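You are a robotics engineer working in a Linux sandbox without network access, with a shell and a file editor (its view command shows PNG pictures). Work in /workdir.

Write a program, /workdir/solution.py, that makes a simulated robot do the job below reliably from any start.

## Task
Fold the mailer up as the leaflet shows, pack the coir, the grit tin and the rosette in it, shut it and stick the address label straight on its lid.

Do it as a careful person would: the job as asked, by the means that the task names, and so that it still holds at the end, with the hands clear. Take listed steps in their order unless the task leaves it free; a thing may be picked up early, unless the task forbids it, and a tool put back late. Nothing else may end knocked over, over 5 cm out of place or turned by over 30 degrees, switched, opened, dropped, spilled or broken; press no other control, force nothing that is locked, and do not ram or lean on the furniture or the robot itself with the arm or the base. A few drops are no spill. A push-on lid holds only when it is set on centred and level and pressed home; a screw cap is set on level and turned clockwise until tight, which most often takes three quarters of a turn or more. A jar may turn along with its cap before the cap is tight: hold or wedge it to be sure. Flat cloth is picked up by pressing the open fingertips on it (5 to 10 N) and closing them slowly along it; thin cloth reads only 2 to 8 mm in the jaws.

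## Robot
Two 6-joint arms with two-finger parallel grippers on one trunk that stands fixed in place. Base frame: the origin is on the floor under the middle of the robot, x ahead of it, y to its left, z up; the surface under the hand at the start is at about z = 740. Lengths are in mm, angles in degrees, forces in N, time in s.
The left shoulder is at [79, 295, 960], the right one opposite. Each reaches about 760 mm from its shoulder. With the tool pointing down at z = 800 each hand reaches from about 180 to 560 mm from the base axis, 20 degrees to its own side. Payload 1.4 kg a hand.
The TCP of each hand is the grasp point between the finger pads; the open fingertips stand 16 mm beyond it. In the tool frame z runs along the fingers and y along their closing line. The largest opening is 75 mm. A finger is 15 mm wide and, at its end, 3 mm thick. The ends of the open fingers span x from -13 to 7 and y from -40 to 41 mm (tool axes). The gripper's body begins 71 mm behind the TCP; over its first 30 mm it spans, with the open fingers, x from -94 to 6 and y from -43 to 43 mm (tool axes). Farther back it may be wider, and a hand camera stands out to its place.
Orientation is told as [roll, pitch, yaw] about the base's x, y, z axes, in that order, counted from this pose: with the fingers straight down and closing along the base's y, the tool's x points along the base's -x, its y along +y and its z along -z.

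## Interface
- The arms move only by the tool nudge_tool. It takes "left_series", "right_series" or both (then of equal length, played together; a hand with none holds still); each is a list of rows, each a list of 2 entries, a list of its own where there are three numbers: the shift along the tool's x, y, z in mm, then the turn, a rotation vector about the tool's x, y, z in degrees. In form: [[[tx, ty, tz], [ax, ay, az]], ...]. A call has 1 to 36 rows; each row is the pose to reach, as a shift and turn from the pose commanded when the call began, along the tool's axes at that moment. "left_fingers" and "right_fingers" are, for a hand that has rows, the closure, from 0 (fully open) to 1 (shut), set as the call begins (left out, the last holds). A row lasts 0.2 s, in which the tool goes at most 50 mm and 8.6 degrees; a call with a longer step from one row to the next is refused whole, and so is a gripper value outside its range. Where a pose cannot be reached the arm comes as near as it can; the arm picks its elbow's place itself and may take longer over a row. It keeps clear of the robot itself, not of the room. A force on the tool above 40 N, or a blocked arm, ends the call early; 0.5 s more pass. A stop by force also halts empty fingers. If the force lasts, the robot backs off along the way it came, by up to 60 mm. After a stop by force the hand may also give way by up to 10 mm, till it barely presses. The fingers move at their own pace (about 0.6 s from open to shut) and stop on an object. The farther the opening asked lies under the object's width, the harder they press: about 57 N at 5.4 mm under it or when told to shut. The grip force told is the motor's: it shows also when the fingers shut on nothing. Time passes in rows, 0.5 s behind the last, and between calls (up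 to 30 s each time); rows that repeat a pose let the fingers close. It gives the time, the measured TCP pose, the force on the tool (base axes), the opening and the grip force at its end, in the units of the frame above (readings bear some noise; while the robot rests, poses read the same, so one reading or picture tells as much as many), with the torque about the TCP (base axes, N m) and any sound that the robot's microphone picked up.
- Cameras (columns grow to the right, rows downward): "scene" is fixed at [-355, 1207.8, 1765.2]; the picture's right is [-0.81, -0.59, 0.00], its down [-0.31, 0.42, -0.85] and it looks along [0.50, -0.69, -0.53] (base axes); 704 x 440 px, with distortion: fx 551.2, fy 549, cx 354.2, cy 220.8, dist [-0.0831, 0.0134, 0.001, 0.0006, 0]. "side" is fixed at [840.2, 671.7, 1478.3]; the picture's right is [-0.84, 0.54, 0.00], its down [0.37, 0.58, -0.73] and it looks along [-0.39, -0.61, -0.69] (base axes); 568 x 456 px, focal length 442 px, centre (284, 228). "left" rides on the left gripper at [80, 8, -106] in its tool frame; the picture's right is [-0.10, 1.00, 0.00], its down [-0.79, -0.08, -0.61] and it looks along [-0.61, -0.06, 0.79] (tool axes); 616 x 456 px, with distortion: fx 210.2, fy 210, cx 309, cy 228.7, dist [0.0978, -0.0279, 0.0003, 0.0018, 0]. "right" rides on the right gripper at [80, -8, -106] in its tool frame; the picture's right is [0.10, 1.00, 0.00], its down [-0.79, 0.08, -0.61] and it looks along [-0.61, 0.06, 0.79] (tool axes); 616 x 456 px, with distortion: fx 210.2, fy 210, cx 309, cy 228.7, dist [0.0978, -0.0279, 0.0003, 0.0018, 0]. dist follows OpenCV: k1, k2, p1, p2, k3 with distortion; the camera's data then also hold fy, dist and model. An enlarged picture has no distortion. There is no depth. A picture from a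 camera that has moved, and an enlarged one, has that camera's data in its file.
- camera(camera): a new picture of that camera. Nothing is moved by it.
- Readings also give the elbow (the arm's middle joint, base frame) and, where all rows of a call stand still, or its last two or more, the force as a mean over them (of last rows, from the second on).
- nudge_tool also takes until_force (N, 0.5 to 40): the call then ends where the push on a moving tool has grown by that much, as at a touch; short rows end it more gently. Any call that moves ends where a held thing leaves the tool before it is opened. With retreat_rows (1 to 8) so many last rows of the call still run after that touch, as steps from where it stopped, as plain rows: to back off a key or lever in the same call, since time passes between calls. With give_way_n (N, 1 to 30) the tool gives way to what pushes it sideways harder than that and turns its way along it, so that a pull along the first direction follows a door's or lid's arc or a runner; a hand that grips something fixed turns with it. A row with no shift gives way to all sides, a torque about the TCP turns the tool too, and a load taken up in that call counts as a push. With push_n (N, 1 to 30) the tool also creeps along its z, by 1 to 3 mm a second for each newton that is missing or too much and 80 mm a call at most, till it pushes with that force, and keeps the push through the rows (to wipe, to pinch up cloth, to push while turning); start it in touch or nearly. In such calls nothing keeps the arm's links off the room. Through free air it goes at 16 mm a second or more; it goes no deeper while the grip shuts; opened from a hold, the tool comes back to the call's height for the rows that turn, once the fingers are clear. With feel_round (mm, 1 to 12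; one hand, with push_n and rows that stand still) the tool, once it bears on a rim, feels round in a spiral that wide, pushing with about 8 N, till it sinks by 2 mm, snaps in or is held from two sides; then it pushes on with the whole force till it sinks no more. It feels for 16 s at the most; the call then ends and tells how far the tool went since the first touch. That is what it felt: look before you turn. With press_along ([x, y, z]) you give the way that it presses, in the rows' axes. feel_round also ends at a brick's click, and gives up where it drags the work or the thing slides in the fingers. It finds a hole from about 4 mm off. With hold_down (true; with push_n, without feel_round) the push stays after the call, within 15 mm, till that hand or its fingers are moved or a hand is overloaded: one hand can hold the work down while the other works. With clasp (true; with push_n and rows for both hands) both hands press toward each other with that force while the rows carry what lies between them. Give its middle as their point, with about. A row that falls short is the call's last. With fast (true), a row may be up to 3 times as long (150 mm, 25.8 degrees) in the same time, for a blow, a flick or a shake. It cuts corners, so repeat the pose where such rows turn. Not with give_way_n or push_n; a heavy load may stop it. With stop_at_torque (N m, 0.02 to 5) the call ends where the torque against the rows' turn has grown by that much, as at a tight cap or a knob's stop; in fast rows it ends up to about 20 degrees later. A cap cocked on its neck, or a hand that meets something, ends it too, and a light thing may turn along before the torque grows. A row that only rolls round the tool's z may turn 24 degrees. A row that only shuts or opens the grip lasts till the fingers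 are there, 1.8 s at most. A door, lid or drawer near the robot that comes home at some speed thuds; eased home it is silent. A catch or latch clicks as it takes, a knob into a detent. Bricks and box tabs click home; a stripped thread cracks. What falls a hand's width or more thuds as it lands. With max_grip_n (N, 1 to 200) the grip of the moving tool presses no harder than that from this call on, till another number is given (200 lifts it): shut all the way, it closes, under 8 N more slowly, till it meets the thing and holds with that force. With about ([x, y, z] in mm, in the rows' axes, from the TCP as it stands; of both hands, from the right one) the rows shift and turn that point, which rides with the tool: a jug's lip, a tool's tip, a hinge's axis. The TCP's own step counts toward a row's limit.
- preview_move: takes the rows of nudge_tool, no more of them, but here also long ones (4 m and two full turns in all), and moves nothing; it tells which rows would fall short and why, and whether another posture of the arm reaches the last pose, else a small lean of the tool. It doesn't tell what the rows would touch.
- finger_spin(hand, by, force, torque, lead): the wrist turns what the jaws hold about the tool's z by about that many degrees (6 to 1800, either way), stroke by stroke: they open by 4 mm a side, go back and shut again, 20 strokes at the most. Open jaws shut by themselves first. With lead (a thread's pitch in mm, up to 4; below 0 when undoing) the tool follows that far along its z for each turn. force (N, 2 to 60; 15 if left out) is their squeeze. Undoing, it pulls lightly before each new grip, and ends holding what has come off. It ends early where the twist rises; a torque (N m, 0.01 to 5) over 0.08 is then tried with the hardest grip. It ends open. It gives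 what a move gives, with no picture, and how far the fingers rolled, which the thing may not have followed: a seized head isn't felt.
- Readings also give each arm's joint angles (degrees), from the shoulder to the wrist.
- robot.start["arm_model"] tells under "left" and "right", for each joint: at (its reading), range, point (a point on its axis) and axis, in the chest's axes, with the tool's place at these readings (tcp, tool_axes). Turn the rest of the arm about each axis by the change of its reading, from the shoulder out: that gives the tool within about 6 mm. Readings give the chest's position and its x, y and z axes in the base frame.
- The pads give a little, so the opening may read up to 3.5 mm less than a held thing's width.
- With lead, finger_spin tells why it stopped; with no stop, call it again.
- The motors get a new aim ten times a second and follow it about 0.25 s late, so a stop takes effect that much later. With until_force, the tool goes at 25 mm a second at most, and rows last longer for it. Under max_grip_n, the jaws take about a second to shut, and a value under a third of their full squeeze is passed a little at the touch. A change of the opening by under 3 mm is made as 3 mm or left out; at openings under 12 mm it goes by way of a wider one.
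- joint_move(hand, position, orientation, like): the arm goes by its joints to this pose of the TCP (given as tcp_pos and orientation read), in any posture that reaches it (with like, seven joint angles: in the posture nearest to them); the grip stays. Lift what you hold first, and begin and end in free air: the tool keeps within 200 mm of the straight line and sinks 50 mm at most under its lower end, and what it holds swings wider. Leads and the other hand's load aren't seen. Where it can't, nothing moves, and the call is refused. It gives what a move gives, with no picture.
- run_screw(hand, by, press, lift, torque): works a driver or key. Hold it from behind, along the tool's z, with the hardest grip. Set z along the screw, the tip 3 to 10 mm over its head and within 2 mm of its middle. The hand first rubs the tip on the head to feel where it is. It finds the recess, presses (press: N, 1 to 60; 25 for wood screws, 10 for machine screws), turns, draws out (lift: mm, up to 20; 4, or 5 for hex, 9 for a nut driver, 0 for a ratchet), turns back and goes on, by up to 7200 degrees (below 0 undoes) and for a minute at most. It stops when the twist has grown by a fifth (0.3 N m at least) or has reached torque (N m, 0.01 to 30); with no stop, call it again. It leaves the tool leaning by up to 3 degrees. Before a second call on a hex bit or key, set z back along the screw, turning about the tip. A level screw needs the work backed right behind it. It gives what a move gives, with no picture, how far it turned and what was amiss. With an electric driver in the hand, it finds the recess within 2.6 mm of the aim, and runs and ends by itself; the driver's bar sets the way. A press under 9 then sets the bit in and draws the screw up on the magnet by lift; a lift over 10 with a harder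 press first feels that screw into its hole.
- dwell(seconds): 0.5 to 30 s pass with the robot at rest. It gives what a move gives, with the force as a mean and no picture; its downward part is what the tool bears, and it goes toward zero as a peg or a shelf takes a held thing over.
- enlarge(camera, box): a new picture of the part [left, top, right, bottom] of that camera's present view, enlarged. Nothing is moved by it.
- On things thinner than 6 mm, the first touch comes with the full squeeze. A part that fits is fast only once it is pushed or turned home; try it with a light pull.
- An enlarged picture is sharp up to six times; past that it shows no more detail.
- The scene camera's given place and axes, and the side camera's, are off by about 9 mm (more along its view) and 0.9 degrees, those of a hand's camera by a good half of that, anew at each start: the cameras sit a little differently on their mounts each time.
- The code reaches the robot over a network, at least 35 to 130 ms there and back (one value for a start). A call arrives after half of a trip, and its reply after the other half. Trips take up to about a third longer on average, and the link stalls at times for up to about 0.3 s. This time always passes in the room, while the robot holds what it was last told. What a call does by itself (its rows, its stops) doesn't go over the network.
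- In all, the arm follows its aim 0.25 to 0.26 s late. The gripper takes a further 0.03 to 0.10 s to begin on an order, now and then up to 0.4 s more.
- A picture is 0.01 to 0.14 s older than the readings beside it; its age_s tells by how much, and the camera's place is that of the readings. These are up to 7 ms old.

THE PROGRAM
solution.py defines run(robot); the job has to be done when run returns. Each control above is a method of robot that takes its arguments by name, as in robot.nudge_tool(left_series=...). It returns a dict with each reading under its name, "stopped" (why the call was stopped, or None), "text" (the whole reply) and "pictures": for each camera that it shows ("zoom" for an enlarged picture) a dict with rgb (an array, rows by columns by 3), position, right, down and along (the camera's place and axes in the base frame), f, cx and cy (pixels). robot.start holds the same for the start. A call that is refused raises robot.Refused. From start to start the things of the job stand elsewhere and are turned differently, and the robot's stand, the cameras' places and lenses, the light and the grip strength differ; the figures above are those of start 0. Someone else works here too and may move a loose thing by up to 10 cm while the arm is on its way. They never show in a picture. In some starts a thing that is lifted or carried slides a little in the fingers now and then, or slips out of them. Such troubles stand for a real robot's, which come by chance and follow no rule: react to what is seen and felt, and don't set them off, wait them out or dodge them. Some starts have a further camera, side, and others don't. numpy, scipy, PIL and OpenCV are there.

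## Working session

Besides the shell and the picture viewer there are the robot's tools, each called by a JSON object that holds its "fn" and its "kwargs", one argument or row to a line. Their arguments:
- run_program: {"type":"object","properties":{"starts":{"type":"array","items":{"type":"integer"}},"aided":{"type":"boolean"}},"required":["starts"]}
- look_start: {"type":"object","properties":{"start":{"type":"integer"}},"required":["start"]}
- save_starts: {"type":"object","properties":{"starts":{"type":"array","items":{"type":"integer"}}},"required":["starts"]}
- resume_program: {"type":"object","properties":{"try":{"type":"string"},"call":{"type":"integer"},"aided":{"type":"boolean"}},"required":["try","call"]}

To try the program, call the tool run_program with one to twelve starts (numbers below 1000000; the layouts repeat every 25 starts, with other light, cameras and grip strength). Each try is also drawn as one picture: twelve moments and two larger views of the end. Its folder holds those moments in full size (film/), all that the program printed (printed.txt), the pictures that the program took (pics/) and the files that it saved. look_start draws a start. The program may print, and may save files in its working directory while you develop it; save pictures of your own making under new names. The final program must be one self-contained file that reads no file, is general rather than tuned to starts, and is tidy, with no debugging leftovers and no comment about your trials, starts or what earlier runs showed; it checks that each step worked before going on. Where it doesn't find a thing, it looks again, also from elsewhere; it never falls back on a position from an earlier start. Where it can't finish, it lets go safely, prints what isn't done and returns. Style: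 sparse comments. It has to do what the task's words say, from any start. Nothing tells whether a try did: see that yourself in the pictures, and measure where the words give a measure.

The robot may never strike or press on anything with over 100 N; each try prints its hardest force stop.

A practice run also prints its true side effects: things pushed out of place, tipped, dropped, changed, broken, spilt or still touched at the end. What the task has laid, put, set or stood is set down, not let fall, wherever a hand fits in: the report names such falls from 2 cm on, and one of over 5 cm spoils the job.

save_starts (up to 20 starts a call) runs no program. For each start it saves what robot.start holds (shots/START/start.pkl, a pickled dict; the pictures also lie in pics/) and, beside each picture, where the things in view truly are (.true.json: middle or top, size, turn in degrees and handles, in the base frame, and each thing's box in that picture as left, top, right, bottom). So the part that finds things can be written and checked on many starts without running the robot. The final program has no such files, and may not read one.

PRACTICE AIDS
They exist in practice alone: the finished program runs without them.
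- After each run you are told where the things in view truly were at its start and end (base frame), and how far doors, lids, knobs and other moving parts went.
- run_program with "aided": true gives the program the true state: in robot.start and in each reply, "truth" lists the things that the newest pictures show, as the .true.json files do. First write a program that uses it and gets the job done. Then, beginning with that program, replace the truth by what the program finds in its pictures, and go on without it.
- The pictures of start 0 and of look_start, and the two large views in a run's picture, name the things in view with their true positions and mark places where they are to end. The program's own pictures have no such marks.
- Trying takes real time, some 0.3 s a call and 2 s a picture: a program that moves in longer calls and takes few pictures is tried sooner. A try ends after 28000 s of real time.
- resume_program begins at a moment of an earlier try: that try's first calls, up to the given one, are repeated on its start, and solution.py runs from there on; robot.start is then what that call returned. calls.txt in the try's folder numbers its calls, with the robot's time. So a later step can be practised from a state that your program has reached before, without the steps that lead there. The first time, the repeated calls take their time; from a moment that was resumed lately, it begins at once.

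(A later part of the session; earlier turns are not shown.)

```bash
cd /workdir; ls; wc -l *.py; cat solution.py; cat job.py
```

```text
__pycache__
bot.py
cat.py
chk.py
ck
core.py
dev.py
job.py
keep
kin.py
lg
lib0.py
lint.py
model.py
pics
plotlay.py
runs
see.py
shots
solution.py
start0
steps.py
t1.py
t2.py
t3.py
t4.py
v
vis.py
  138 bot.py
   10 cat.py
   16 chk.py
  124 core.py
   74 dev.py
   70 job.py
   55 kin.py
  159 lib0.py
    8 lint.py
   92 model.py
   25 plotlay.py
  176 see.py
    8 solution.py
  206 steps.py
   19 t1.py
   33 t2.py
   32 t3.py
   11 t4.py
   16 vis.py
 1272 total
import sys; sys.path.insert(0,'/workdir')
from dev import *
from job import *
def run(robot):
    B=begin(robot); M=B.truth(); seat(B,M,R); B.keep(R,'seated'); M=B.truth(); hold_side(B,M,R); let_go(B,M,L); B.all(); B.keep(L,'letgo')
    tow(B,R,B.truth(),Frame(385,70,0)); M=B.truth(); mark(B,'x')
    raise_side(B,M,L); M=B.truth(); roll(B,M,L); seat(B,B.truth(),L); B.keep(L,'seated'); let_go(B,M,R); B.all()
    mark(B,'x')
from bot import *
def watch(B,M,h,*names,**k): return lambda t,h=h: B.st(M,t,h,*names,**k)  #D
def side_watch(B,M,h): return watch(B,M,h,'outer','top','inner','front ear','back ear','front','back',side=h)  #D
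def ear_pose(M,h,end,angle,r,wall,z,off,cam,ahead,out,force):
    "end is -1 for a front ear and 1 for a back ear."
    n=vec(-end*cd(angle),-sd(angle),0); p=vec(end*(64+z*cd(wall)/sd(wall)-r*sd(angle)),100+r*cd(angle),z)-n*off
    return lead(h,M(h,p,lean(ahead,out),cam,vec(4,0,16)),M.axes(h)@n*force)
def back_ear(B,M,h,start=-35,wall=84):
    s=watch(B,M,h,'back ear','back','front',at=vec(4,0,16))
    def P(angle,r=45,off=4,force=2,z=36):
        grip=[np.interp(angle,[-55,0,30,60,90,120,150],v) for v in ([240,240,228,212,202,200,200],[5,-10,-20,-27,-28,-31,-35],[34,34,32,30,22,20,20])]
        return ear_pose(M,h,1,angle,r,wall,z,off,*grip,force)
    B.go({h:[P(0,110,0,0,120),P(start,92,26,0,50),P(start,90,26,0),P(start,40,24,0)]},{h:0},rest=1); s('behind')
    for w in [[(start,36),(0,34)],[(30,34),(60,35)],[(90,36),(120,38)],[(140,40),(160,42)],[(176,44,4,5)]]:
        B.go({h:[P(*v) for v in w]},step=8,rest=1)
    s('in')
    B.go({h:[P(140,44,4,0),P(110,44,4,0),P(100,40,4,0,60),P(100,40,4,0,95)]},step=15,rest=1); s('off')
def front_ear(B,M,h,wall=80):
    s=watch(B,M,h,'front ear','front','back',at=vec(4,0,16))
    P=lambda angle,r=45,off=4,force=2,z=36: ear_pose(M,h,-1,angle,r,wall,z,off,208,-6+max(0,angle)/25,8+max(0,angle)/12,force)
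    B.go({h:[P(0,52,24,0,100),P(0,50,24,0)]},{h:0},rest=1); s('behind')
    for w in [[(20,42),(45,42),(70,42)],[(90,42),(120,42)],[(140,44),(165,44)],[(176,44,4,5)]]:
        B.go({h:[P(*v) for v in w]},step=8,rest=1)
    s('in')
    B.go({h:[P(140,44,4,0),P(110,44,4,0),P(100,40,4,0,60),P(100,40,4,0,95)]},step=15,rest=1); s('off')
def side_pose(M,h,b,z,out,w=0,force=(0,0),finger=-1,ahead=-29,a=-12):
    "finger is -1 for the inner finger and 1 for the outer one."
    up=unit(vec(np.tan(np.radians(ahead)),sd(out),cd(out)))
    return lead(h,M(h,(a,b,z),up,pad=vec(0,finger*cd(out),-finger*sd(out))*(w/2+1e-3)),M.axes(h)@vec(0,*force),TIP)
def raise_side(B,M,h,tilt=15):
    s=side_watch(B,M,h); S=lambda *a,**k: side_pose(M,h,*a,**k)
    o=OTHER[h]; flat=B.cmd[o]
    B.go({h:S(235,190,25)},{h:50}); B.turn(o,M.R@(SG[h],0,0),tilt,TIP); s('tilted'); B.keep(h,'tilted')
    Q,t=B.model().panels(); i=NAMES.index(h+' inner'); _,b,z=M.local(h,Q[i]@(0,246*SG[h],0)+t[i]); print(b,z)
    B.go({h:[S(b+25,z+60,45),S(b+22,z+8,52)]},rest=1); s('near')
    B.go({h:S(b-12,z-4,52)},step=10,rest=1); s('in')
    B.go({h:S(b-17,z+7,52)},{h:0},rest=3); s('shut')
    def G(outer,inner,r=54): return S(103+76*cd(outer)+(r-3)*cd(inner),76*sd(outer)+(r-3)*sd(inner),90-inner,force=(1.5*cd(inner),1.5*sd(inner)))
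    B.go({h:G(38,52),o:flat},step=8,turn=2,rest=1); s('level')
    B.go({h:[G(60,68),G(80,84),G(93,97)]},step=10,rest=1); s('up')
    B.go({h:[G(70,80),G(55,66)]},step=15,rest=1); s('back')
    B.jaws(h,50); B.go({h:[G(55,66,100),S(255,140,38)]}); s('off'); B.keep(h,'raised')
def roll(B,M,h):
    s=side_watch(B,M,h); S=lambda *a,**k: side_pose(M,h,*a,**k)
    B.go({h:S(212,98,36)},{h:0},rest=1); s('behind')
    B.go({h:S(150,100,38,0,(-2,0))},step=8,rest=1); s('up')
    B.go({h:S(104,110,42,75,(-3,0))},{h:75},step=8,rest=1); s('open')
    B.go({h:S(72,102,45,75,(-3,-2))},step=8,rest=1); s('over')
    B.go({h:S(54,72,45,75,(0,-4))},step=8,rest=1); s('down')
    for w,out,z in [(60,34,22),(52,18,15),(46,0,9),(32,0,9),(20,0,10),(0,0,10)]:
        B.insist({h:S(106,z,out,max(w,10),(0,0),1)},{h:w},rest=2); s(w)
    B.jaws(h,36); s('open')
    B.zoom('scene',M.o+(0,-60,40),90,'s3')
def tow(B,h,M,T):
    "Slides the box, held by a wall, from M to T."
    p,A=B.cmd[h]; Q=T.R@M.R.T
    B.go({h:(T.o+Q@(p-M.o),Q@A)},step=15,turn=4,rest=2); B.st(T,'towed',h,'front','back')
def hold_ears(B,M,h,a=2):
    s=side_watch(B,M,h); S=lambda b,z,a=a: side_pose(M,h,b,z,0,ahead=-34,a=a)
    B.go({h:[S(170,100,-10),S(106,90,-8),S(106,40),S(106,13)]},{h:46},rest=1); B.settle(h); s('over')
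    B.go({h:S(100,13)},{h:20},rest=1); B.settle(h); B.jaws(h,0); s('shut')
def seat(B,M,h):
    s=side_watch(B,M,h); S=lambda *a,**k: side_pose(M,h,*a,**k)
    B.go({h:[S(100,60,0),S(100,92,0)]}); B.go({h:S(99.5,84,0,a=5)},{h:0},rest=2); B.settle(h); s('over')
    B.hold(h,22); s('pressed'); B.unhold(h,20*UP); s('off')
def hold_side(B,M,h):
    s=side_watch(B,M,h); S=lambda b,z: side_pose(M,h,b,z,0,ahead=-30,a=0)
    B.go({h:[S(100,95),S(100,30)]},{h:36},rest=1); B.settle(h); B.jaws(h,0); s('held')
def let_go(B,M,h):
    B.jaws(h,40); B.shift({h:[UP*z for z in (10,30,50,70,90,110)]})
```

```bash
cd /workdir; cat bot.py; cat dev.py
```

```text
from see import *
JOINTS=[0,1,3,4,5,6]
def lean(ahead=0,out=0):
    "Direction from fingertip to wrist for a lean away from the robot and outward."
    return unit([np.tan(np.radians(ahead)),np.tan(np.radians(out)),1])
def slant(rise,around): return vec(cd(rise)*sd(around),cd(rise)*cd(around),sd(rise))
def heading(c):
    "The camera's side of the hand: 0 is outward, -90 is toward the robot."
    return vec(sd(c),cd(c),0)
class Frame:
    "A place on the table. Each hand sees it mirrored: a runs away from the robot and b outward."
    def __init__(s,x,y,yaw):
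        s.o=vec(x,y,TABLE); s.yaw=yaw; s.R=rv((0,0,yaw))
    def axes(s,h): return s.R*(1,SG[h],1)
    def __call__(s,h,tip,up=UP,cam=-90,at=TIP,pad=None):
        A=s.axes(h); T=axes(-A@up,A@(heading(cam) if np.isscalar(cam) else vec(*cam))); p=s.o+A@vec(*tip)-T@at
        if pad is not None: p=p-T[:,1]*np.sign(T[:,1]@A@vec(*pad))*norm(pad)
        return p,T
    def local(s,h,X): return s.axes(h).T@(X-s.o)
    def moved(s,a=0,b=0,turn=0): return Frame(*(s.o+s.R@(a,b,0))[:2],s.yaw+turn)
def reading(r,h):
    T=Rotation.from_euler('xyz',r[h+'_orientation'],degrees=True).as_matrix()@DOWN
    return vec(*r[h+'_tcp_pos']),T,vec(*r[h+'_joint angles'])[JOINTS]
class Shot:
    "A hand's picture, with the camera's place in the tool's axes."
    def __init__(s,h,picture,r):
        s.h=h; s.cam=Cam(picture); p,T,s.q=reading(r,h); s.mount=T.T@(s.cam.o-p),T.T@s.cam.R
    def place(s,err):
        p,T=true_pose(s.h,s.q,err)
        return p+T@(s.mount[0]+err[12:15]),T@rv(err[15:])@s.mount[1]
    def view(s,err):
        s.cam.o,s.cam.R=s.place(err[s.h])
        return s.cam
def calibrate(sights,tips,blank):
    "Both arms' errors and the blank's place, from where each picture shows the blank and the fingertips."
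    def unpack(z): return {L:z[:18]*SPREAD,R:z[18:36]*SPREAD},Mailer(blank.o+(*z[36:38]*30,0),rv(UP*z[38]*5)@blank.R)
    def misfit(z):
        err,box=unpack(z); out=[]
        for shot,o,Q in sights:
            o1,Q1=shot.place(err[shot.h]); d=np.r_[(box.o+box.R@(o+160*Q[:,2])-o1-160*Q1[:,2])/.9,np.degrees(cv2.Rodrigues(box.R@Q@Q1.T)[0][:,0])/.22]
            out+=list(d/np.sqrt(1+norm(d)/4))
        for shot,rays,points in tips:
            e=err[shot.h]; d=(points-shot.mount[0]-e[12:15])@rv(e[15:])@shot.mount[1]; d=(d[:,:2]/d[:,2:]-rays).ravel()*300
            out+=list(d/np.sqrt(1+norm(d)/4))
        return np.r_[out,z]
    return unpack(least_squares(misfit,np.zeros(39),method='lm',ftol=1e-4).x)
def sight(shot,box):
    return shot,box.R.T@(shot.cam.o-box.o),box.R.T@shot.cam.R
def tip_sight(shot,width):
    points=vec((6.2,-2-width/2,16),(6.2,2+width/2,16)) if width>10 else vec((5.9,0,16))
    cam=shot.cam; found=fingertips(cam,cam.px((points-shot.mount[0])@shot.mount[1]@cam.R.T+cam.o))
    return [] if found is None else [(shot,(cam.ray(found)@cam.R)[:,:2],points)]
class Failed(Exception):
    "A step did not work."
class Bot:
    "The two arms, commanded and read in true poses."
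    def __init__(s,robot):
        s.robot=robot; s.last=robot.start; s.err={h:np.zeros(18) for h in SG}; s.cmd={}; s.pressed={}; s.stop=None
        s.sync(L,R)
    def call(s,name,**kw):
        r=getattr(s.robot,name)(**kw)
        if 'left_tcp_pos' in r: s.last=r
        return r
    def pose(s,h):
        p,T,q=reading(s.last,h); P,_,T0=fk(h,q); p1,T1=true_pose(h,q,s.err[h])
        return p+p1-P[6],T1@T0.T@T
    def tip(s,h,at=TIP):
        p,T=s.pose(h)
        return p+T@at
    def force(s,h): return vec(*s.last.get(h+'_mean force',s.last[h+'_wrist_force']))
    def width(s,h): return s.last[h+'_grip_width']
    def sync(s,*hands):
        for h in hands: s.cmd[h]=s.pose(h)
    def level(s,h): s.cmd[h]=np.r_[s.cmd[h][0][:2],s.pose(h)[0][2]],s.cmd[h][1]
    def send(s,rows,jaws=None,along=None,**options):
        "Plays poses; tells whether all of them were played."
        for i in range(0,len(next(iter(rows.values()))),36):
            args=dict(options)
            for h in rows:
                p0,T0=read_pose(h,s.cmd[h],s.err[h]); poses=[read_pose(h,row,s.err[h]) for row in rows[h][i:i+36]]
                args[h+'_series']=[[(T0.T@(p-p0)).round(3).tolist(),logR(T0.T@T).round(3).tolist()] for p,T in poses]
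                if jaws and h in jaws: args[h+'_fingers']=1-jaws[h]/75
                if along is not None: args['press_along']=(s.cmd[h][1].T@unit(along)).round(4).tolist()
                s.cmd[h]=rows[h][i:i+36][-1]
            r=s.call('nudge_tool',**args); s.stop=r['stopped'] or ('out of reach' if 'out of reach' in r['text'] else None)
            if s.stop:
                s.sync(*rows)
                return False
        return True
    def insist(s,ways,jaws=None,**options):
        "A move that goes on when card gives way between the fingers."
        for _ in range(3):
            if s.go(ways,jaws,**options) or 'left the tool' not in s.stop: break
    def go(s,ways,jaws=None,step=25,turn=6,rest=0,**options):
        "Moves the hands together through their lists of poses."
        ways={h:[s.cmd[h]]+(w if isinstance(w,list) else [w]) for h,w in ways.items()}; rows={h:[] for h in ways}
        for k in range(1,max(map(len,ways.values()))):
            legs={h:(w[min(k-1,len(w)-1)],w[min(k,len(w)-1)]) for h,w in ways.items()}
            n=1+int(max(max(norm(b[0]-a[0])/step,norm(logR(a[1].T@b[1]))/turn) for a,b in legs.values()))
            for h,(a,b) in legs.items():
                d=logR(a[1].T@b[1]); rows[h]+=[(a[0]+(b[0]-a[0])*i/n,a[1]@rv(d*i/n)) for i in range(1,n+1)]
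        return s.send({h:w+w[-1:]*rest for h,w in rows.items()},jaws,**options)
    def shift(s,ways,jaws=None,**options):
        return s.send({h:[(s.cmd[h][0]+d,s.cmd[h][1]) for d in ds] for h,ds in ways.items()},jaws,**options)
    def jaws(s,h,width,rows=2,**options): return s.shift({h:[0*UP]*rows},{h:width},**options)
    def settle(s,*hands,tries=2,tol=1.2):
        "Takes out what a hand in free air stands off its command."
        goal=dict(s.cmd)
        for _ in range(tries):
            off={h:goal[h][0]-s.pose(h)[0] for h in hands}
            if max(map(norm,off.values()))<tol: break
            if not s.shift({h:[d*min(.8,12/(norm(d)+1e-9))]*2 for h,d in off.items()}): return
        s.cmd.update(goal)
    def turn(s,h,axis,angle,at,step=3,jaws=None,**options):
        p,T=s.cmd[h]; c=p+T@at; n=int(abs(angle)/step)+1; turns=[rv(axis*angle*min(1,i/n)) for i in range(1,n+2)]
        return s.send({h:[(c+Q@(p-c),Q@T) for Q in turns]},jaws,**options)
    def feel(s,h,force=8):
        "Lowers the hand till it stands on something."
        for rows in (5,3,3,3,3,3):
            z=s.tip(h)[2]; s.shift({h:[0*UP]*rows},push_n=force,along=-UP)
            if z-s.tip(h)[2]<1 or s.force(h)[2]>force+1: break
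        s.level(h)
    def hold(s,h,force=22):
        s.feel(h); s.pressed[h]=0*UP; more=force-8
        for _ in range(3):
            d=give(h,s.pose(h),-UP*more,TIP); n=int(norm(d)/8)+1; s.pressed[h]=s.pressed[h]+d
            s.shift({h:[d*min(1,i/n) for i in range(1,n+2)]}); more=force+2-s.force(h)[2]
            if more<5: break
    def unhold(s,h,away=50*UP):
        d=-s.pressed.pop(h,0*UP); s.shift({h:[d/2,d,d]+[d+away*i/3 for i in (1,2,3,3)]}); s.sync(h)
    def shot(s,h):
        r=s.call('camera',camera=h)
        return Shot(h,r['pictures'][h],s.last)
def give(h,pose,force,at):
    "How far the command has to lead for a fingertip to push with this force."
    P,A,T=fk(h,ik(h,*pose)[0]); J=np.cross(A,(P[6]+T@at-P[:6])/1000).T
    return 1000*J@(J.T@force/STIFFNESS)
def lead(h,pose,force,at=EDGE): return pose[0]+give(h,pose,force,at),pose[1]
import sys, pickle, glob, os, traceback
from bot import *
from PIL import Image
np.set_printoptions(precision=1,suppress=True,linewidth=200)
FULL={'front':'front wall','back':'back wall','lid':'lid','tuck':'tuck flap'}
for k in SG: FULL.update({k+' '+a:k+' '+b for a,b in [('front ear',)*2,('back ear',)*2,('wing','lid wing'),('outer','outer wall'),('top','wall top'),('inner','inner wall')]})
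def extra(r): return [l for l in r['text'].split('\n') if l and not l.startswith(('left_','right_','chest','time_s','left joints','right joints'))]
class Dev(Bot):
    n=0; gauge=None
    def __init__(s,robot):
        s.th={}; s.note(robot.start); super().__init__(robot)
    def note(s,r):
        for t in r.get('truth',[]): s.th[t['name']]=t
        if r.get('truth'): s.fresh={t['name'] for t in r['truth']}
    def call(s,name,**kw):
        s.n+=1; r=super().call(name,**kw); s.note(r)
        if name!='camera' and name!='enlarge':
            for e in [e for e in extra(r) if 'stops so far' not in e]: print('    #%d'%s.n,e[:50]+'..'+e[64:170] if 'out of reach' in e else e[:130])
        return r
    def set_gauge(s,box):
        if 'mailer' not in s.th: return
        m=s.th['mailer']; Q=box.R@rv((0,0,-m['yaw']-90)); s.gauge=Q,box.o-Q@(*m['centre'][:2],740); print('gauge',box.o[:2]-m['centre'][:2],logR(Q)[2].round(1))
    def X(s,p): return s.gauge[0]@p+s.gauge[1]
    def truth(s):
        m=s.th['mailer']; return Frame(*s.X(m['centre'])[:2],m['yaw']+90+logR(s.gauge[0])[2])
    def angles(s): return {n:s.th['mailer '+f]['now'] for n,f in FULL.items() if 'mailer '+f in s.th}
    def st(s,M,tag,h,*names,at=TIP,side=None):
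        if 'mailer' not in s.th: return print(tag,h[0],M.local(h,s.tip(h,at)).round(),'F',s.force(h).round(),'w%.0f'%s.width(h))
        T=s.truth(); d=M.R.T@(T.o-M.o); full=lambda n:'mailer '+FULL.get(n,FULL.get((side or h)+' '+n))
        A=' '.join('%s=%s'%(''.join(w[0] for w in n.split()) if ' ' in n else n[:3],'%.0f'%s.th[full(n)]['now'] if full(n) in s.fresh else '?') for n in names)
        print(tag,h[0],M.local(h,s.tip(h,at)).round().astype(int),'F',(M.axes(h).T@s.force(h)).round().astype(int),'w%.0f'%s.width(h),A,'M %.0f %.0f r%.0f t%.0f'%(*d[:2],T.yaw-M.yaw,s.th['mailer']['tilt']))
    def all(s): print('  ALL',' | '.join(f"{n} {a:.0f}" for n,a in s.angles().items() if abs(a)>2),'| M',s.truth().o[:2],'%.0f'%s.truth().yaw)
    def pic(s,cam,name=None):
        p=s.call('camera',camera=cam)['pictures'][cam]
        if name: Image.fromarray(p['rgb']).save(name+'.png')
        return p
    def zoom(s,cam,X,w,name):
        if not hasattr(s,'cams'): s.cams={}
        if cam not in s.cams: s.cams[cam]=Cam(s.pic(cam))
        c=s.cams[cam].px(X); H,W=s.cams[cam].rgb.shape[:2]; h=w*H/W; x=np.clip(c[0],w,W-w); y=np.clip(c[1],h,H-h)
        Image.fromarray(s.call('enlarge',camera=cam,box=[int(x-w),int(y-h),int(x+w),int(y+h)])['pictures']['zoom']['rgb']).save(name+'.png')
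    def model(s):
        T=s.truth(); m=s.th['mailer']; box=Mailer(T.o,T.R,s.angles())
        if m['tilt']:
            def off(v):
                b=Mailer(T.o+v[:3],T.R@rv(v[3:]),box.A); Q,t=b.panels(); out=[]
                for n,f in [('base',0),*FULL.items()]:
                    k='mailer '+f if f else 'mailer'
                    if k in s.fresh and n.split()[-1] in ('base','front','back','outer','inner','top'):
                        P=np.array(PARTS[n][3]); i=NAMES.index(n); out+=list(Q[i]@(*(P.min(0)+P.max(0))/2,0)+t[i]-s.X(s.th[k]['centre']))
                return np.r_[out,v*.05]
            v=least_squares(off,np.zeros(6)).x; box=Mailer(T.o+v[:3],T.R@rv(v[3:]),box.A)
        return box
    def keep(s,h,tag):
        shot=s.shot(h); pickle.dump((shot.h,shot.cam.rgb,*shot.place(s.err[h]),s.model(),[n for n,f in FULL.items() if 'mailer '+f in s.fresh]),open('/workdir/keep/%s_%s.pkl'%(os.getcwd().split('/')[-1][:3]+'%d'%s.last['time_s'],tag),'wb'))
    def __getstate__(s): return {k:v for k,v in s.__dict__.items() if k!='robot'}
def key(r): return '/workdir/ck/%.1f_%.1f_%.1f.pkl'%(r['time_s'],*r['left_tcp_pos'][:2])
def mark(B,stage):
    B.stage=stage; os.makedirs('/workdir/ck',exist_ok=True); pickle.dump(B,open(key(B.last),'wb')); print('== %s /%d t=%.0f'%(stage,B.n,B.last['time_s']))
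def begin(robot):
    sys.stdout=open('log.txt','w',buffering=1)
    if robot.start['time_s']==0: B=Dev(robot); B.stage=None; return B
    now=vec(robot.start['time_s'],*robot.start['left_tcp_pos'][:2]); far=lambda f: round(norm((vec(*map(float,f.split('/')[-1][:-4].split('_')))-now)*(.5,1,1)),2)
    fs=[f for f in glob.glob('/workdir/ck/*.pkl') if far(f)<3]
    if not fs: B=Dev(robot); B.stage='?'; return B
    B=pickle.load(open(min(fs,key=far),'rb')); B.robot=robot; return B
def play(robot,stages,until=None):
    B=begin(robot); names=[n for n,f in stages]
    for n,f in stages[names.index(B.stage) if B.stage else 0:]:
        mark(B,n)
        if n==until: return
        try: f(B)
        except Failed as e: print('FAILED',e); B.all(); return
    mark(B,'end')
```

```bash
cd /workdir; cat kin.py; cat see.py
```

```text
import numpy as np, cv2
from scipy.spatial.transform import Rotation
from scipy.optimize import least_squares
from scipy.ndimage import gaussian_filter1d
L,R='left','right'
SG={L:1,R:-1}
OTHER={L:R,R:L}
TABLE=740.
def vec(*v): return np.array(v,float)
def norm(v,axis=None): return np.linalg.norm(v,axis=axis)
def unit(v): return np.asarray(v,float)/norm(v)
def sd(a): return np.sin(np.radians(a))
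def cd(a): return np.cos(np.radians(a))
def rv(v): return cv2.Rodrigues(np.radians(vec(*v)))[0]
def logR(Q): return np.degrees(Rotation.from_matrix(Q).as_rotvec())
UP=vec(0,0,1)
DOWN=np.diag([-1.,1,-1])
TIP=vec(1,0,16)
EDGE=vec(7,0,16)
LIMITS=vec((-148,173),(-88,118),(2,175),(-88,88),(2,178),(-118,118))
STIFFNESS=vec(280,400,400,25,15,10)
def fk(h,q):
    "Points and axes of the six joints, then the TCP, and the tool's axes."
    y=300*SG[h]
    P=vec((60,y,919),(80,y,960),(80,y,1224),(325,y,1284),(325,y,1210),(325,y,1174.7),(281,y,1043.7))
    A=vec((0,0,-SG[h]),(0,1,0),(0,1,0),(0,1,0),(SG[h],0,0),(0,0,SG[h])); T=DOWN
    for i,angle in enumerate(q-vec(0,0,90,90,90,0)):
        Q=rv(A[i]*angle); P[i+1:]=P[i]+(P[i+1:]-P[i])@Q.T; A[i+1:]=A[i+1:]@Q.T; T=Q@T
    return P,A,T
def ik(h,p,T):
    "Joint angles for a pose, and the margin that is left to the limits."
    W=p+T@(-44,0,-166.3)-(60,300*SG[h],960); az=np.degrees(np.arctan2(W[1],W[0])); Q=rv((0,0,-az)); W=Q@W; T=Q@T
    pitch=np.degrees(np.arctan2(-T[0,2],-T[2,2])); side=np.degrees(np.arcsin(np.clip(T[1,2],-1,1)))
    x,z=W[0]-20+74*sd(pitch),W[2]+74*cd(pitch); upper,fore,far=264,np.hypot(245,60),np.hypot(x,z)
    bend=np.degrees(np.arccos(np.clip((far**2-upper**2-fore**2)/(2*upper*fore),-1,1)))
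    q2=np.degrees(np.arctan2(x,z)-np.arctan2(fore*sd(bend),upper+fore*cd(bend))); q3=bend+13.76
    Q=(rv((0,pitch,0))@rv((side,0,0))).T@T@DOWN
    q=vec(-SG[h]*az,q2,q3,180+pitch-q2-q3,90+SG[h]*side,SG[h]*np.degrees(np.arctan2(Q[1,0],Q[0,0])))
    return q,min((q-LIMITS[:,0]).min(),(LIMITS[:,1]-q).min(),(upper+fore-far)/2)
def axes(z,x):
    z=unit(z); x=unit(x-z*(x@z))
    return np.stack([x,np.cross(z,x),z],1)
# An arm's errors: joint offsets, shift and turn of its foot, shift and turn of its camera.
SPREAD=np.repeat([1.,2.5,4,.6,7,.5],3)
def true_pose(h,q,err):
    P,A,T=fk(h,q); sag=np.zeros(6)
    sag[3:5]=.0045*np.cross(A[3:5],P[6]+T@(-35,0,-95)-P[3:5])@-UP
    P,A,T=fk(h,q+err[:6]+sag); Q=rv(err[9:12])
    return P[1]+err[6:9]+Q@(P[6]-P[1]),Q@T
def read_pose(h,pose,err):
    "What the readings show when the tool truly is at this pose."
    p,T=pose
    for _ in range(2):
        q=ik(h,p,T)[0]; P,A,T0=fk(h,q); p1,T1=true_pose(h,q,err); p,T=pose[0]+P[6]-p1,T0@T1.T@pose[1]
    return p,T
from kin import *
class Cam:
    def __init__(s,p):
        s.rgb=p['rgb']; s.o=vec(*p['position'])
        s.R=Rotation.from_matrix(np.stack([p['right'],p['down'],p['along']],1)).as_matrix()
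        s.f=vec(p['f'],p.get('fy',p['f'])); s.c=vec(p['cx'],p['cy']); s.dist=vec(*p.get('dist',[0]*5))
        I=np.log(s.rgb.astype(np.float32)+12); s.tone=I.mean(2); s.warm=I[...,0]-I[...,2]
        grey=(cv2.blur(s.warm,(3,3))<.2)&(s.tone<4.8)
        s.arm=cv2.dilate(cv2.morphologyEx(grey.astype(np.uint8),cv2.MORPH_OPEN,np.ones((7,7))),np.ones((9,9)))
        s.img=np.dstack([s.tone,1.6*cv2.GaussianBlur(s.warm,(0,0),.7),s.arm.astype(np.float32)])
    def px(s,X):
        d=(X-s.o)@s.R; z=np.maximum(d[...,2],1); x,y=np.clip(d[...,0]/z,-1.9,1.9),np.clip(d[...,1]/z,-1.9,1.9)
        k1,k2,p1,p2,k3=s.dist; r=np.minimum(x*x+y*y,3.2); g=1+k1*r+k2*r*r+k3*r**3
        return np.stack([x*g+2*p1*x*y+p2*(r+2*x*x),y*g+p1*(r+2*y*y)+2*p2*x*y],-1)*s.f+s.c
    def ray(s,uv):
        K=np.array([[s.f[0],0,s.c[0]],[0,s.f[1],s.c[1]],[0,0,1]])
        n=cv2.undistortPointsIter(np.array(uv,float).reshape(-1,1,2),K,s.dist,None,None,(3,40,1e-8))[:,0]
        return (np.c_[n,np.ones(len(n))]@s.R.T).reshape(*np.shape(uv)[:-1],3)
    def on(s,uv,z): r=s.ray(uv); return s.o+r*(z-s.o[2])/r[...,2:]
    def at(s,uv,img=None):
        m=uv.reshape(len(uv),-1,2).astype(np.float32); img=s.img if img is None else img
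        v=cv2.remap(img,m[...,0],m[...,1],cv2.INTER_LINEAR,borderValue=(0,0,1) if img is s.img else 0)
        return v.reshape(*uv.shape[:-1],*img.shape[2:])
def mirrored(P): return P+[(a,-b) for a,b in P[::-1]]
# name: parent, a point of the hinge, its axis, the flat outline
PARTS={'base':(None,(0,0),(0,1,0),mirrored([(-64,103),(64,103)])),
 'front':('base',(-64,0),(0,1,0),mirrored([(-133.5,100),(-64,100)])),
 'back':('base',(64,0),(0,-1,0),mirrored([(64,100),(133,100)])),
 'lid':('back',(133,0),(0,-1,0),mirrored([(133,93),(258,93)])),
 'tuck':('lid',(258,0),(0,-1,0),mirrored([(258,87),(298,87),(309,84),(317,76),(320,65)]))}
for g,k in ((1,'left'),(-1,'right')):
    for n,(parent,b,P) in {
        'front ear':('front',100,[(-67,100),(-67,157),(-71,161),(-116,161),(-128.5,136),(-131,100)]),
        'back ear':('back',100,[(67,100),(67,157),(71,161),(116,161),(128.5,136),(131,100)]),
        'wing':('lid',93,[(135,93),(136,100),(144,117),(161,137),(188,154),(230,154),(251,93)]),
        'outer':('base',103,[(-66,103),(-66,173),(66,173),(66,103)]),
        'top':(k+' outer',172,[(-63,172),(-63,179),(63,179),(63,172)]),
        'inner':(k+' top',179,[(-62,179),(-58.5,246),(58.5,246),(62,179)])}.items():
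        PARTS[k+' '+n]=(parent,(0,g*b),(g,0,0),[(a,g*v) for a,v in P])
NAMES=list(PARTS)
def chain(n): return [n]+chain(PARTS[n][0]) if n else []
MOVES=np.array([[m in chain(n) for m in NAMES] for n in NAMES])
CUT,CREASE,SLOT=0,1,2
def edgelets():
    E=[]
    def add(i,u,v,kind,out):
        n=max(1,round(np.linalg.norm(v-u)/13))
        E.extend(np.r_[i,kind,u+(v-u)*(j+.5)/n,0,(v-u)/n,0,out,0] for j in range(n))
    def along(n,u,v): return all(abs(np.cross(np.r_[w-PARTS[n][1],0],PARTS[n][2])[2])<1.5 for w in (u,v))
    for i,n in enumerate(NAMES):
        P=np.array(PARTS[n][3],float)
        for u,v in zip(P,np.roll(P,-1,0)):
            out=unit([u[1]-v[1],v[0]-u[0]]); out*=np.sign(out@(u-P.mean(0)))
            if i and along(n,u,v): add(i,u,v,CREASE,out)
            elif np.linalg.norm(u-v)>7.5 and not any(PARTS[m][0]==n and along(m,u,v) for m in NAMES): add(i,u,v,CUT,out)
    for a in (-34,34):
        for b in (-96.7,96.7):
            add(0,vec(a-12,b),vec(a+12,b),SLOT,vec(0,1))
            for e in (-1,1): add(0,vec(a+13.2*e,b-1.2),vec(a+13.2*e,b+1.2),CUT,vec(-e,0))
    E=np.array(E)
    return E[:,0].astype(int),E[:,1].astype(int),E[:,2:5],E[:,5:8],E[:,8:]
PANEL,KIND,MID,SPAN,OUT=edgelets()
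def sides(P):
    P=np.array(P,float); N=(np.roll(P,-1,0)-P)[:,::-1]*(1,-1); N/=np.linalg.norm(N,axis=1)[:,None]
    N*=np.sign(((P-P.mean(0))*N).sum(1))[:,None]
    return N,(N*P).sum(1)
SIDES=[sides(PARTS[n][3]) for n in NAMES]
class Mailer:
    def __init__(s,o,R,A={}): s.o=vec(*o); s.R=np.array(R); s.A={n:A.get(n,0.) for n in NAMES}
    def copy(s): return Mailer(s.o,s.R,s.A)
    def panels(s):
        P={}
        for n,(parent,p,axis,_) in PARTS.items():
            Rp,tp=P[parent] if parent else (s.R,s.o+1.5*s.R[:,2]); Q=rv(vec(*axis)*s.A[n]); p=vec(*p,0)
            P[n]=Rp@Q,tp+Rp@(p-Q@p)
        return np.array([v[0] for v in P.values()]),np.array([v[1] for v in P.values()])
    def edges(s,eye):
        "middles and spans of the edge pieces, on the faces that are turned to the eye"
        Q,t=s.panels(); Qe=Q[PANEL]; turn=lambda V:np.einsum('nij,nj->ni',Qe,V)
        X=turn(MID)+t[PANEL]; N=Qe[:,:,2]
        return X+1.5*N*np.sign(((eye-X)*N).sum(1))[:,None],turn(SPAN)
    def hidden(s,eye,X,slack=5):
        out=np.zeros(len(X),bool); far=np.linalg.norm(X-eye,axis=1)
        for Q,t,(N,c) in zip(*s.panels(),SIDES):
            e=(eye-t)@Q; x=(X-t)@Q; k=e[2]/(e[2]-x[:,2]+1e-9); hit=e[:2]+(x[:,:2]-e[:2])*k[:,None]
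            out|=(k>0)&((1-k)*far>slack)&(abs(x[:,2])>1.6)&((hit@N.T-c).max(1)<1.5)
        return out
def smooth(P,sigma,order=0):
    return gaussian_filter1d(P,sigma,1,order=order,mode='nearest')
def profiles(cam,box,reach):
    "for each visible edge piece, how much the picture looks like it at each distance across it"
    X,T=box.edges(cam.o); U=cam.px(X[:,None]+T[:,None]*np.linspace(-.4,.4,7)[:,None]); u=U[:,3]; t=U[:,6]-U[:,0]
    size=np.linalg.norm(t,axis=1); n=t[:,::-1]*(1,-1)/(size[:,None]+1e-9); H,W=cam.tone.shape
    ok=~box.hidden(cam.o,X)&(abs(u-(W/2,H/2))<(W/2-4,H/2-4)).all(1)&((X-cam.o)@cam.R[:,2]>30)&(size>.5)
    i=np.flatnonzero(ok); d=np.arange(-reach,reach+.1,.5)
    if not len(i): return i,u[i],n[i],d,np.zeros((0,len(d)))
    P=cam.at(U[i,None]+n[i,None,None]*d[:,None,None]).mean(2)
    step=2*np.linalg.norm(smooth(P[...,:2],1.6,1),axis=2)
    scale=np.linalg.norm(cam.px(X[i]+box.panels()[0][PANEL[i]].transpose(0,2,1)[:,0]*OUT[i,:1]+box.panels()[0][PANEL[i]].transpose(0,2,1)[:,1]*OUT[i,1:2])-u[i],axis=1)
    widths=np.array([2.5,4,6,9]); pick=abs(np.log(widths/(4.5*scale[:,None]+1e-3))).argmin(1)
    valley=np.stack([w*w*smooth(P[...,0],w,2) for w in widths])[pick,np.arange(len(i))]
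    flat=(KIND[i]==SLOT)|(KIND[i]==CREASE)&(abs(np.array(list(box.A.values())))[PANEL[i]]<15)
    g=np.where(flat[:,None],np.maximum(valley,0)/np.where(KIND[i]==SLOT,.12,.02)[:,None],step/.05)
    peak=(g>=np.roll(g,1,1))&(g>np.roll(g,-1,1))&(smooth(P[...,2],2)<.02)
    return i,u[i],n[i],d,peak*g*g/(1+g*g)*np.minimum(1,.3+size[i]/8)[:,None]
def twists(box,X,i):
    "motion of points of the panels for a unit of each of the mailer's parameters"
    Q,t=box.panels(); J=np.zeros((len(X),3,5+len(NAMES))); J[:,:,:3]=np.eye(3)
    for k in range(3): J[:,:,3+k]=np.cross(np.eye(3)[k],X-box.o)*np.pi/180
    for k,n in enumerate(NAMES[1:],1):
        J[:,:,5+k]=np.cross(Q[k]@PARTS[n][2],X-t[k]-Q[k]@(*PARTS[n][1],0))*np.pi/180*MOVES[PANEL[i],k][:,None]
    return J
def grad(cam,X,n): return np.stack([((cam.px(X+e*.1)-cam.px(X))*n).sum(1)*10 for e in np.eye(3)],1)
def fit(cam,box,B,sigmas=(6,4,2.5,1.5,1,.8)):
    """Moves the mailer onto the picture's edges. The columns of B are the changes of
    (x, y, z, turn about x, y, z, hinge angles) that one standard deviation allows."""
    z=np.zeros(B.shape[1]); now=box
    for sigma in sigmas:
        i,u,n,d,g=profiles(cam,now,int(2.5*sigma+8))
        if len(i)<8: return box,0.,0
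        X=now.edges(cam.o)[0][i]; J=np.einsum('ni,nij->nj',grad(cam,X,n),twists(now,X,i))@B; z0=z
        for _ in range(6):
            w=g*np.exp(-.5*((d-(J@(z-z0))[:,None])/sigma)**2); total=w.sum(1)
            aim=(w@d)/(total+1e-9)+J@z0; k=total/(total+.3)/max(sigma,1.5)**2
            z=np.linalg.solve(J.T*k@J+np.eye(len(z)),J.T*k@aim)
        now=moved(box,B@z)
    good=(g*np.exp(-.5*((d-(J@(z-z0))[:,None])/sigma)**2)).max(1)
    now.info=J.T*k@J; now.good=(i,good); now.z=z; now.res=aim-J@z; now.u=u
    return now,good.sum()-z@z/4,(cam.at(u[:,None])[:,0,2]<.1).sum()
def moved(box,v): return Mailer(box.o+v[:3],rv(v[3:6])@box.R,{n:box.A[n]+a for n,a in zip(NAMES,np.r_[0,v[6:]])})
def about(box,point,shift,turn):
    "parameter changes for shifts and for turns about a point"
    B=np.zeros((5+len(NAMES),6)); B[:3,:3]=np.eye(3)*shift; B[3:6,3:]=np.eye(3)*turn
    B[:3,3:]=np.cross(np.eye(3),box.o-point).T*np.radians(turn)
    return B
def draw(cam,box,scale=1):
    im=cv2.resize(cam.rgb,None,fx=scale,fy=scale,interpolation=cv2.INTER_CUBIC); X,T=box.edges(cam.o); ok=~box.hidden(cam.o,X)&((X-cam.o)@cam.R[:,2]>30)
    good=dict(zip(*box.good)) if hasattr(box,'good') else {}
    for j in np.flatnonzero(ok):
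        a,b=(cam.px(X[j]+np.outer([-.25,.25],T[j]))+.5)*scale-.5
        cv2.line(im,tuple((a*16).astype(int)),tuple((b*16).astype(int)),(0,255,0) if good.get(j,0)>.3 else (255,0,255),1,cv2.LINE_AA,4)
    return im
def fingertips(cam,guess):
    "where the dark fingers end in a hand's picture, near the guessed pixels"
    out=[]; k=4
    for u in np.round(guess).astype(int):
        crop=cam.rgb[u[1]-30:u[1]+45,u[0]-40:u[0]+40].astype(np.float32)
        red=cv2.resize(cv2.GaussianBlur(crop[...,0],(0,0),.6),None,fx=k,fy=k,interpolation=cv2.INTER_CUBIC)
        level=(np.percentile(red[-60:],8)+np.median(red[:160]))/2
        for _ in range(2):
            dark=cv2.morphologyEx((red<level).astype(np.uint8),cv2.MORPH_OPEN,np.ones((7,7)))
            n,label=cv2.connectedComponents(dark); low=label[-1][label[-1]>0]
            if not len(low): return None
            ys,xs=np.nonzero(label==np.bincount(low).argmax()); y=ys.min(); x=xs[ys<y+3*k].mean()
            if y<4*k or not 8*k<x<72*k: return None
            level=(np.percentile(red[y+5*k:y+20*k,int(x)-3*k:int(x)+3*k],15)+np.median(red[y-4*k:y+4*k,int(x)-8*k:int(x)+8*k]))/2
        out.append(u+(-40,-30)+(vec(x,y-.5)+.5)/k-.5)
    return np.array(out)
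def overhead(cam,z,x,y,step,img=None):
    "The picture laid on the level plane at z; rows run along x and columns along y."
    X,Y=np.meshgrid(np.arange(*x,step),np.arange(*y,step),indexing='ij'); P=np.dstack([X,Y,X*0+z])
    return cam.at(np.where(((P-cam.o)@cam.R[:,2]>20)[...,None],cam.px(P),-9),img)
def blank_guesses(cam,count=3):
    "Places at which the outline of the flat blank parts greyer card from warmer wood."
    V=cv2.resize(overhead(cam,TABLE+3,(0,900),(-500,600),2.),None,fx=.5,fy=.5,interpolation=cv2.INTER_AREA)
    G=np.dstack(np.gradient(cv2.GaussianBlur(V[...,1],(0,0),1.2))); G*=(cv2.dilate(V[...,2],np.ones((3,3)))<.1)[...,None]/(norm(G,2)[...,None]+.03)
    G=cv2.GaussianBlur(G.astype(np.float32),(0,0),1); found=[]; cut=(KIND==CUT)&(PANEL>0)
    for yaw in range(-48,49,3):
        Q=rv((0,0,yaw))[:2,:2]; K=np.zeros((171,171,2),np.float32); i=np.round(MID[cut,:2]@Q.T/4).astype(int)+85
        np.add.at(K,(i[:,0],i[:,1]),OUT[cut,:2]@Q.T)
        S=sum(cv2.filter2D(G[...,c],-1,K[...,c],borderType=cv2.BORDER_CONSTANT) for c in (0,1))[50:145,70:190]
        r,c=np.unravel_index(S.argmax(),S.shape); found.append((S.max(),201+4*r,-219+4*c,yaw))
    best=[]
    for f in sorted(found)[::-1]:
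        if all(norm(vec(*f[1:])-b[1:])>12 for b in best): best.append(f)
    return [Mailer((x,y,TABLE),rv((0,0,yaw))) for _,x,y,yaw in best[:count]]
```

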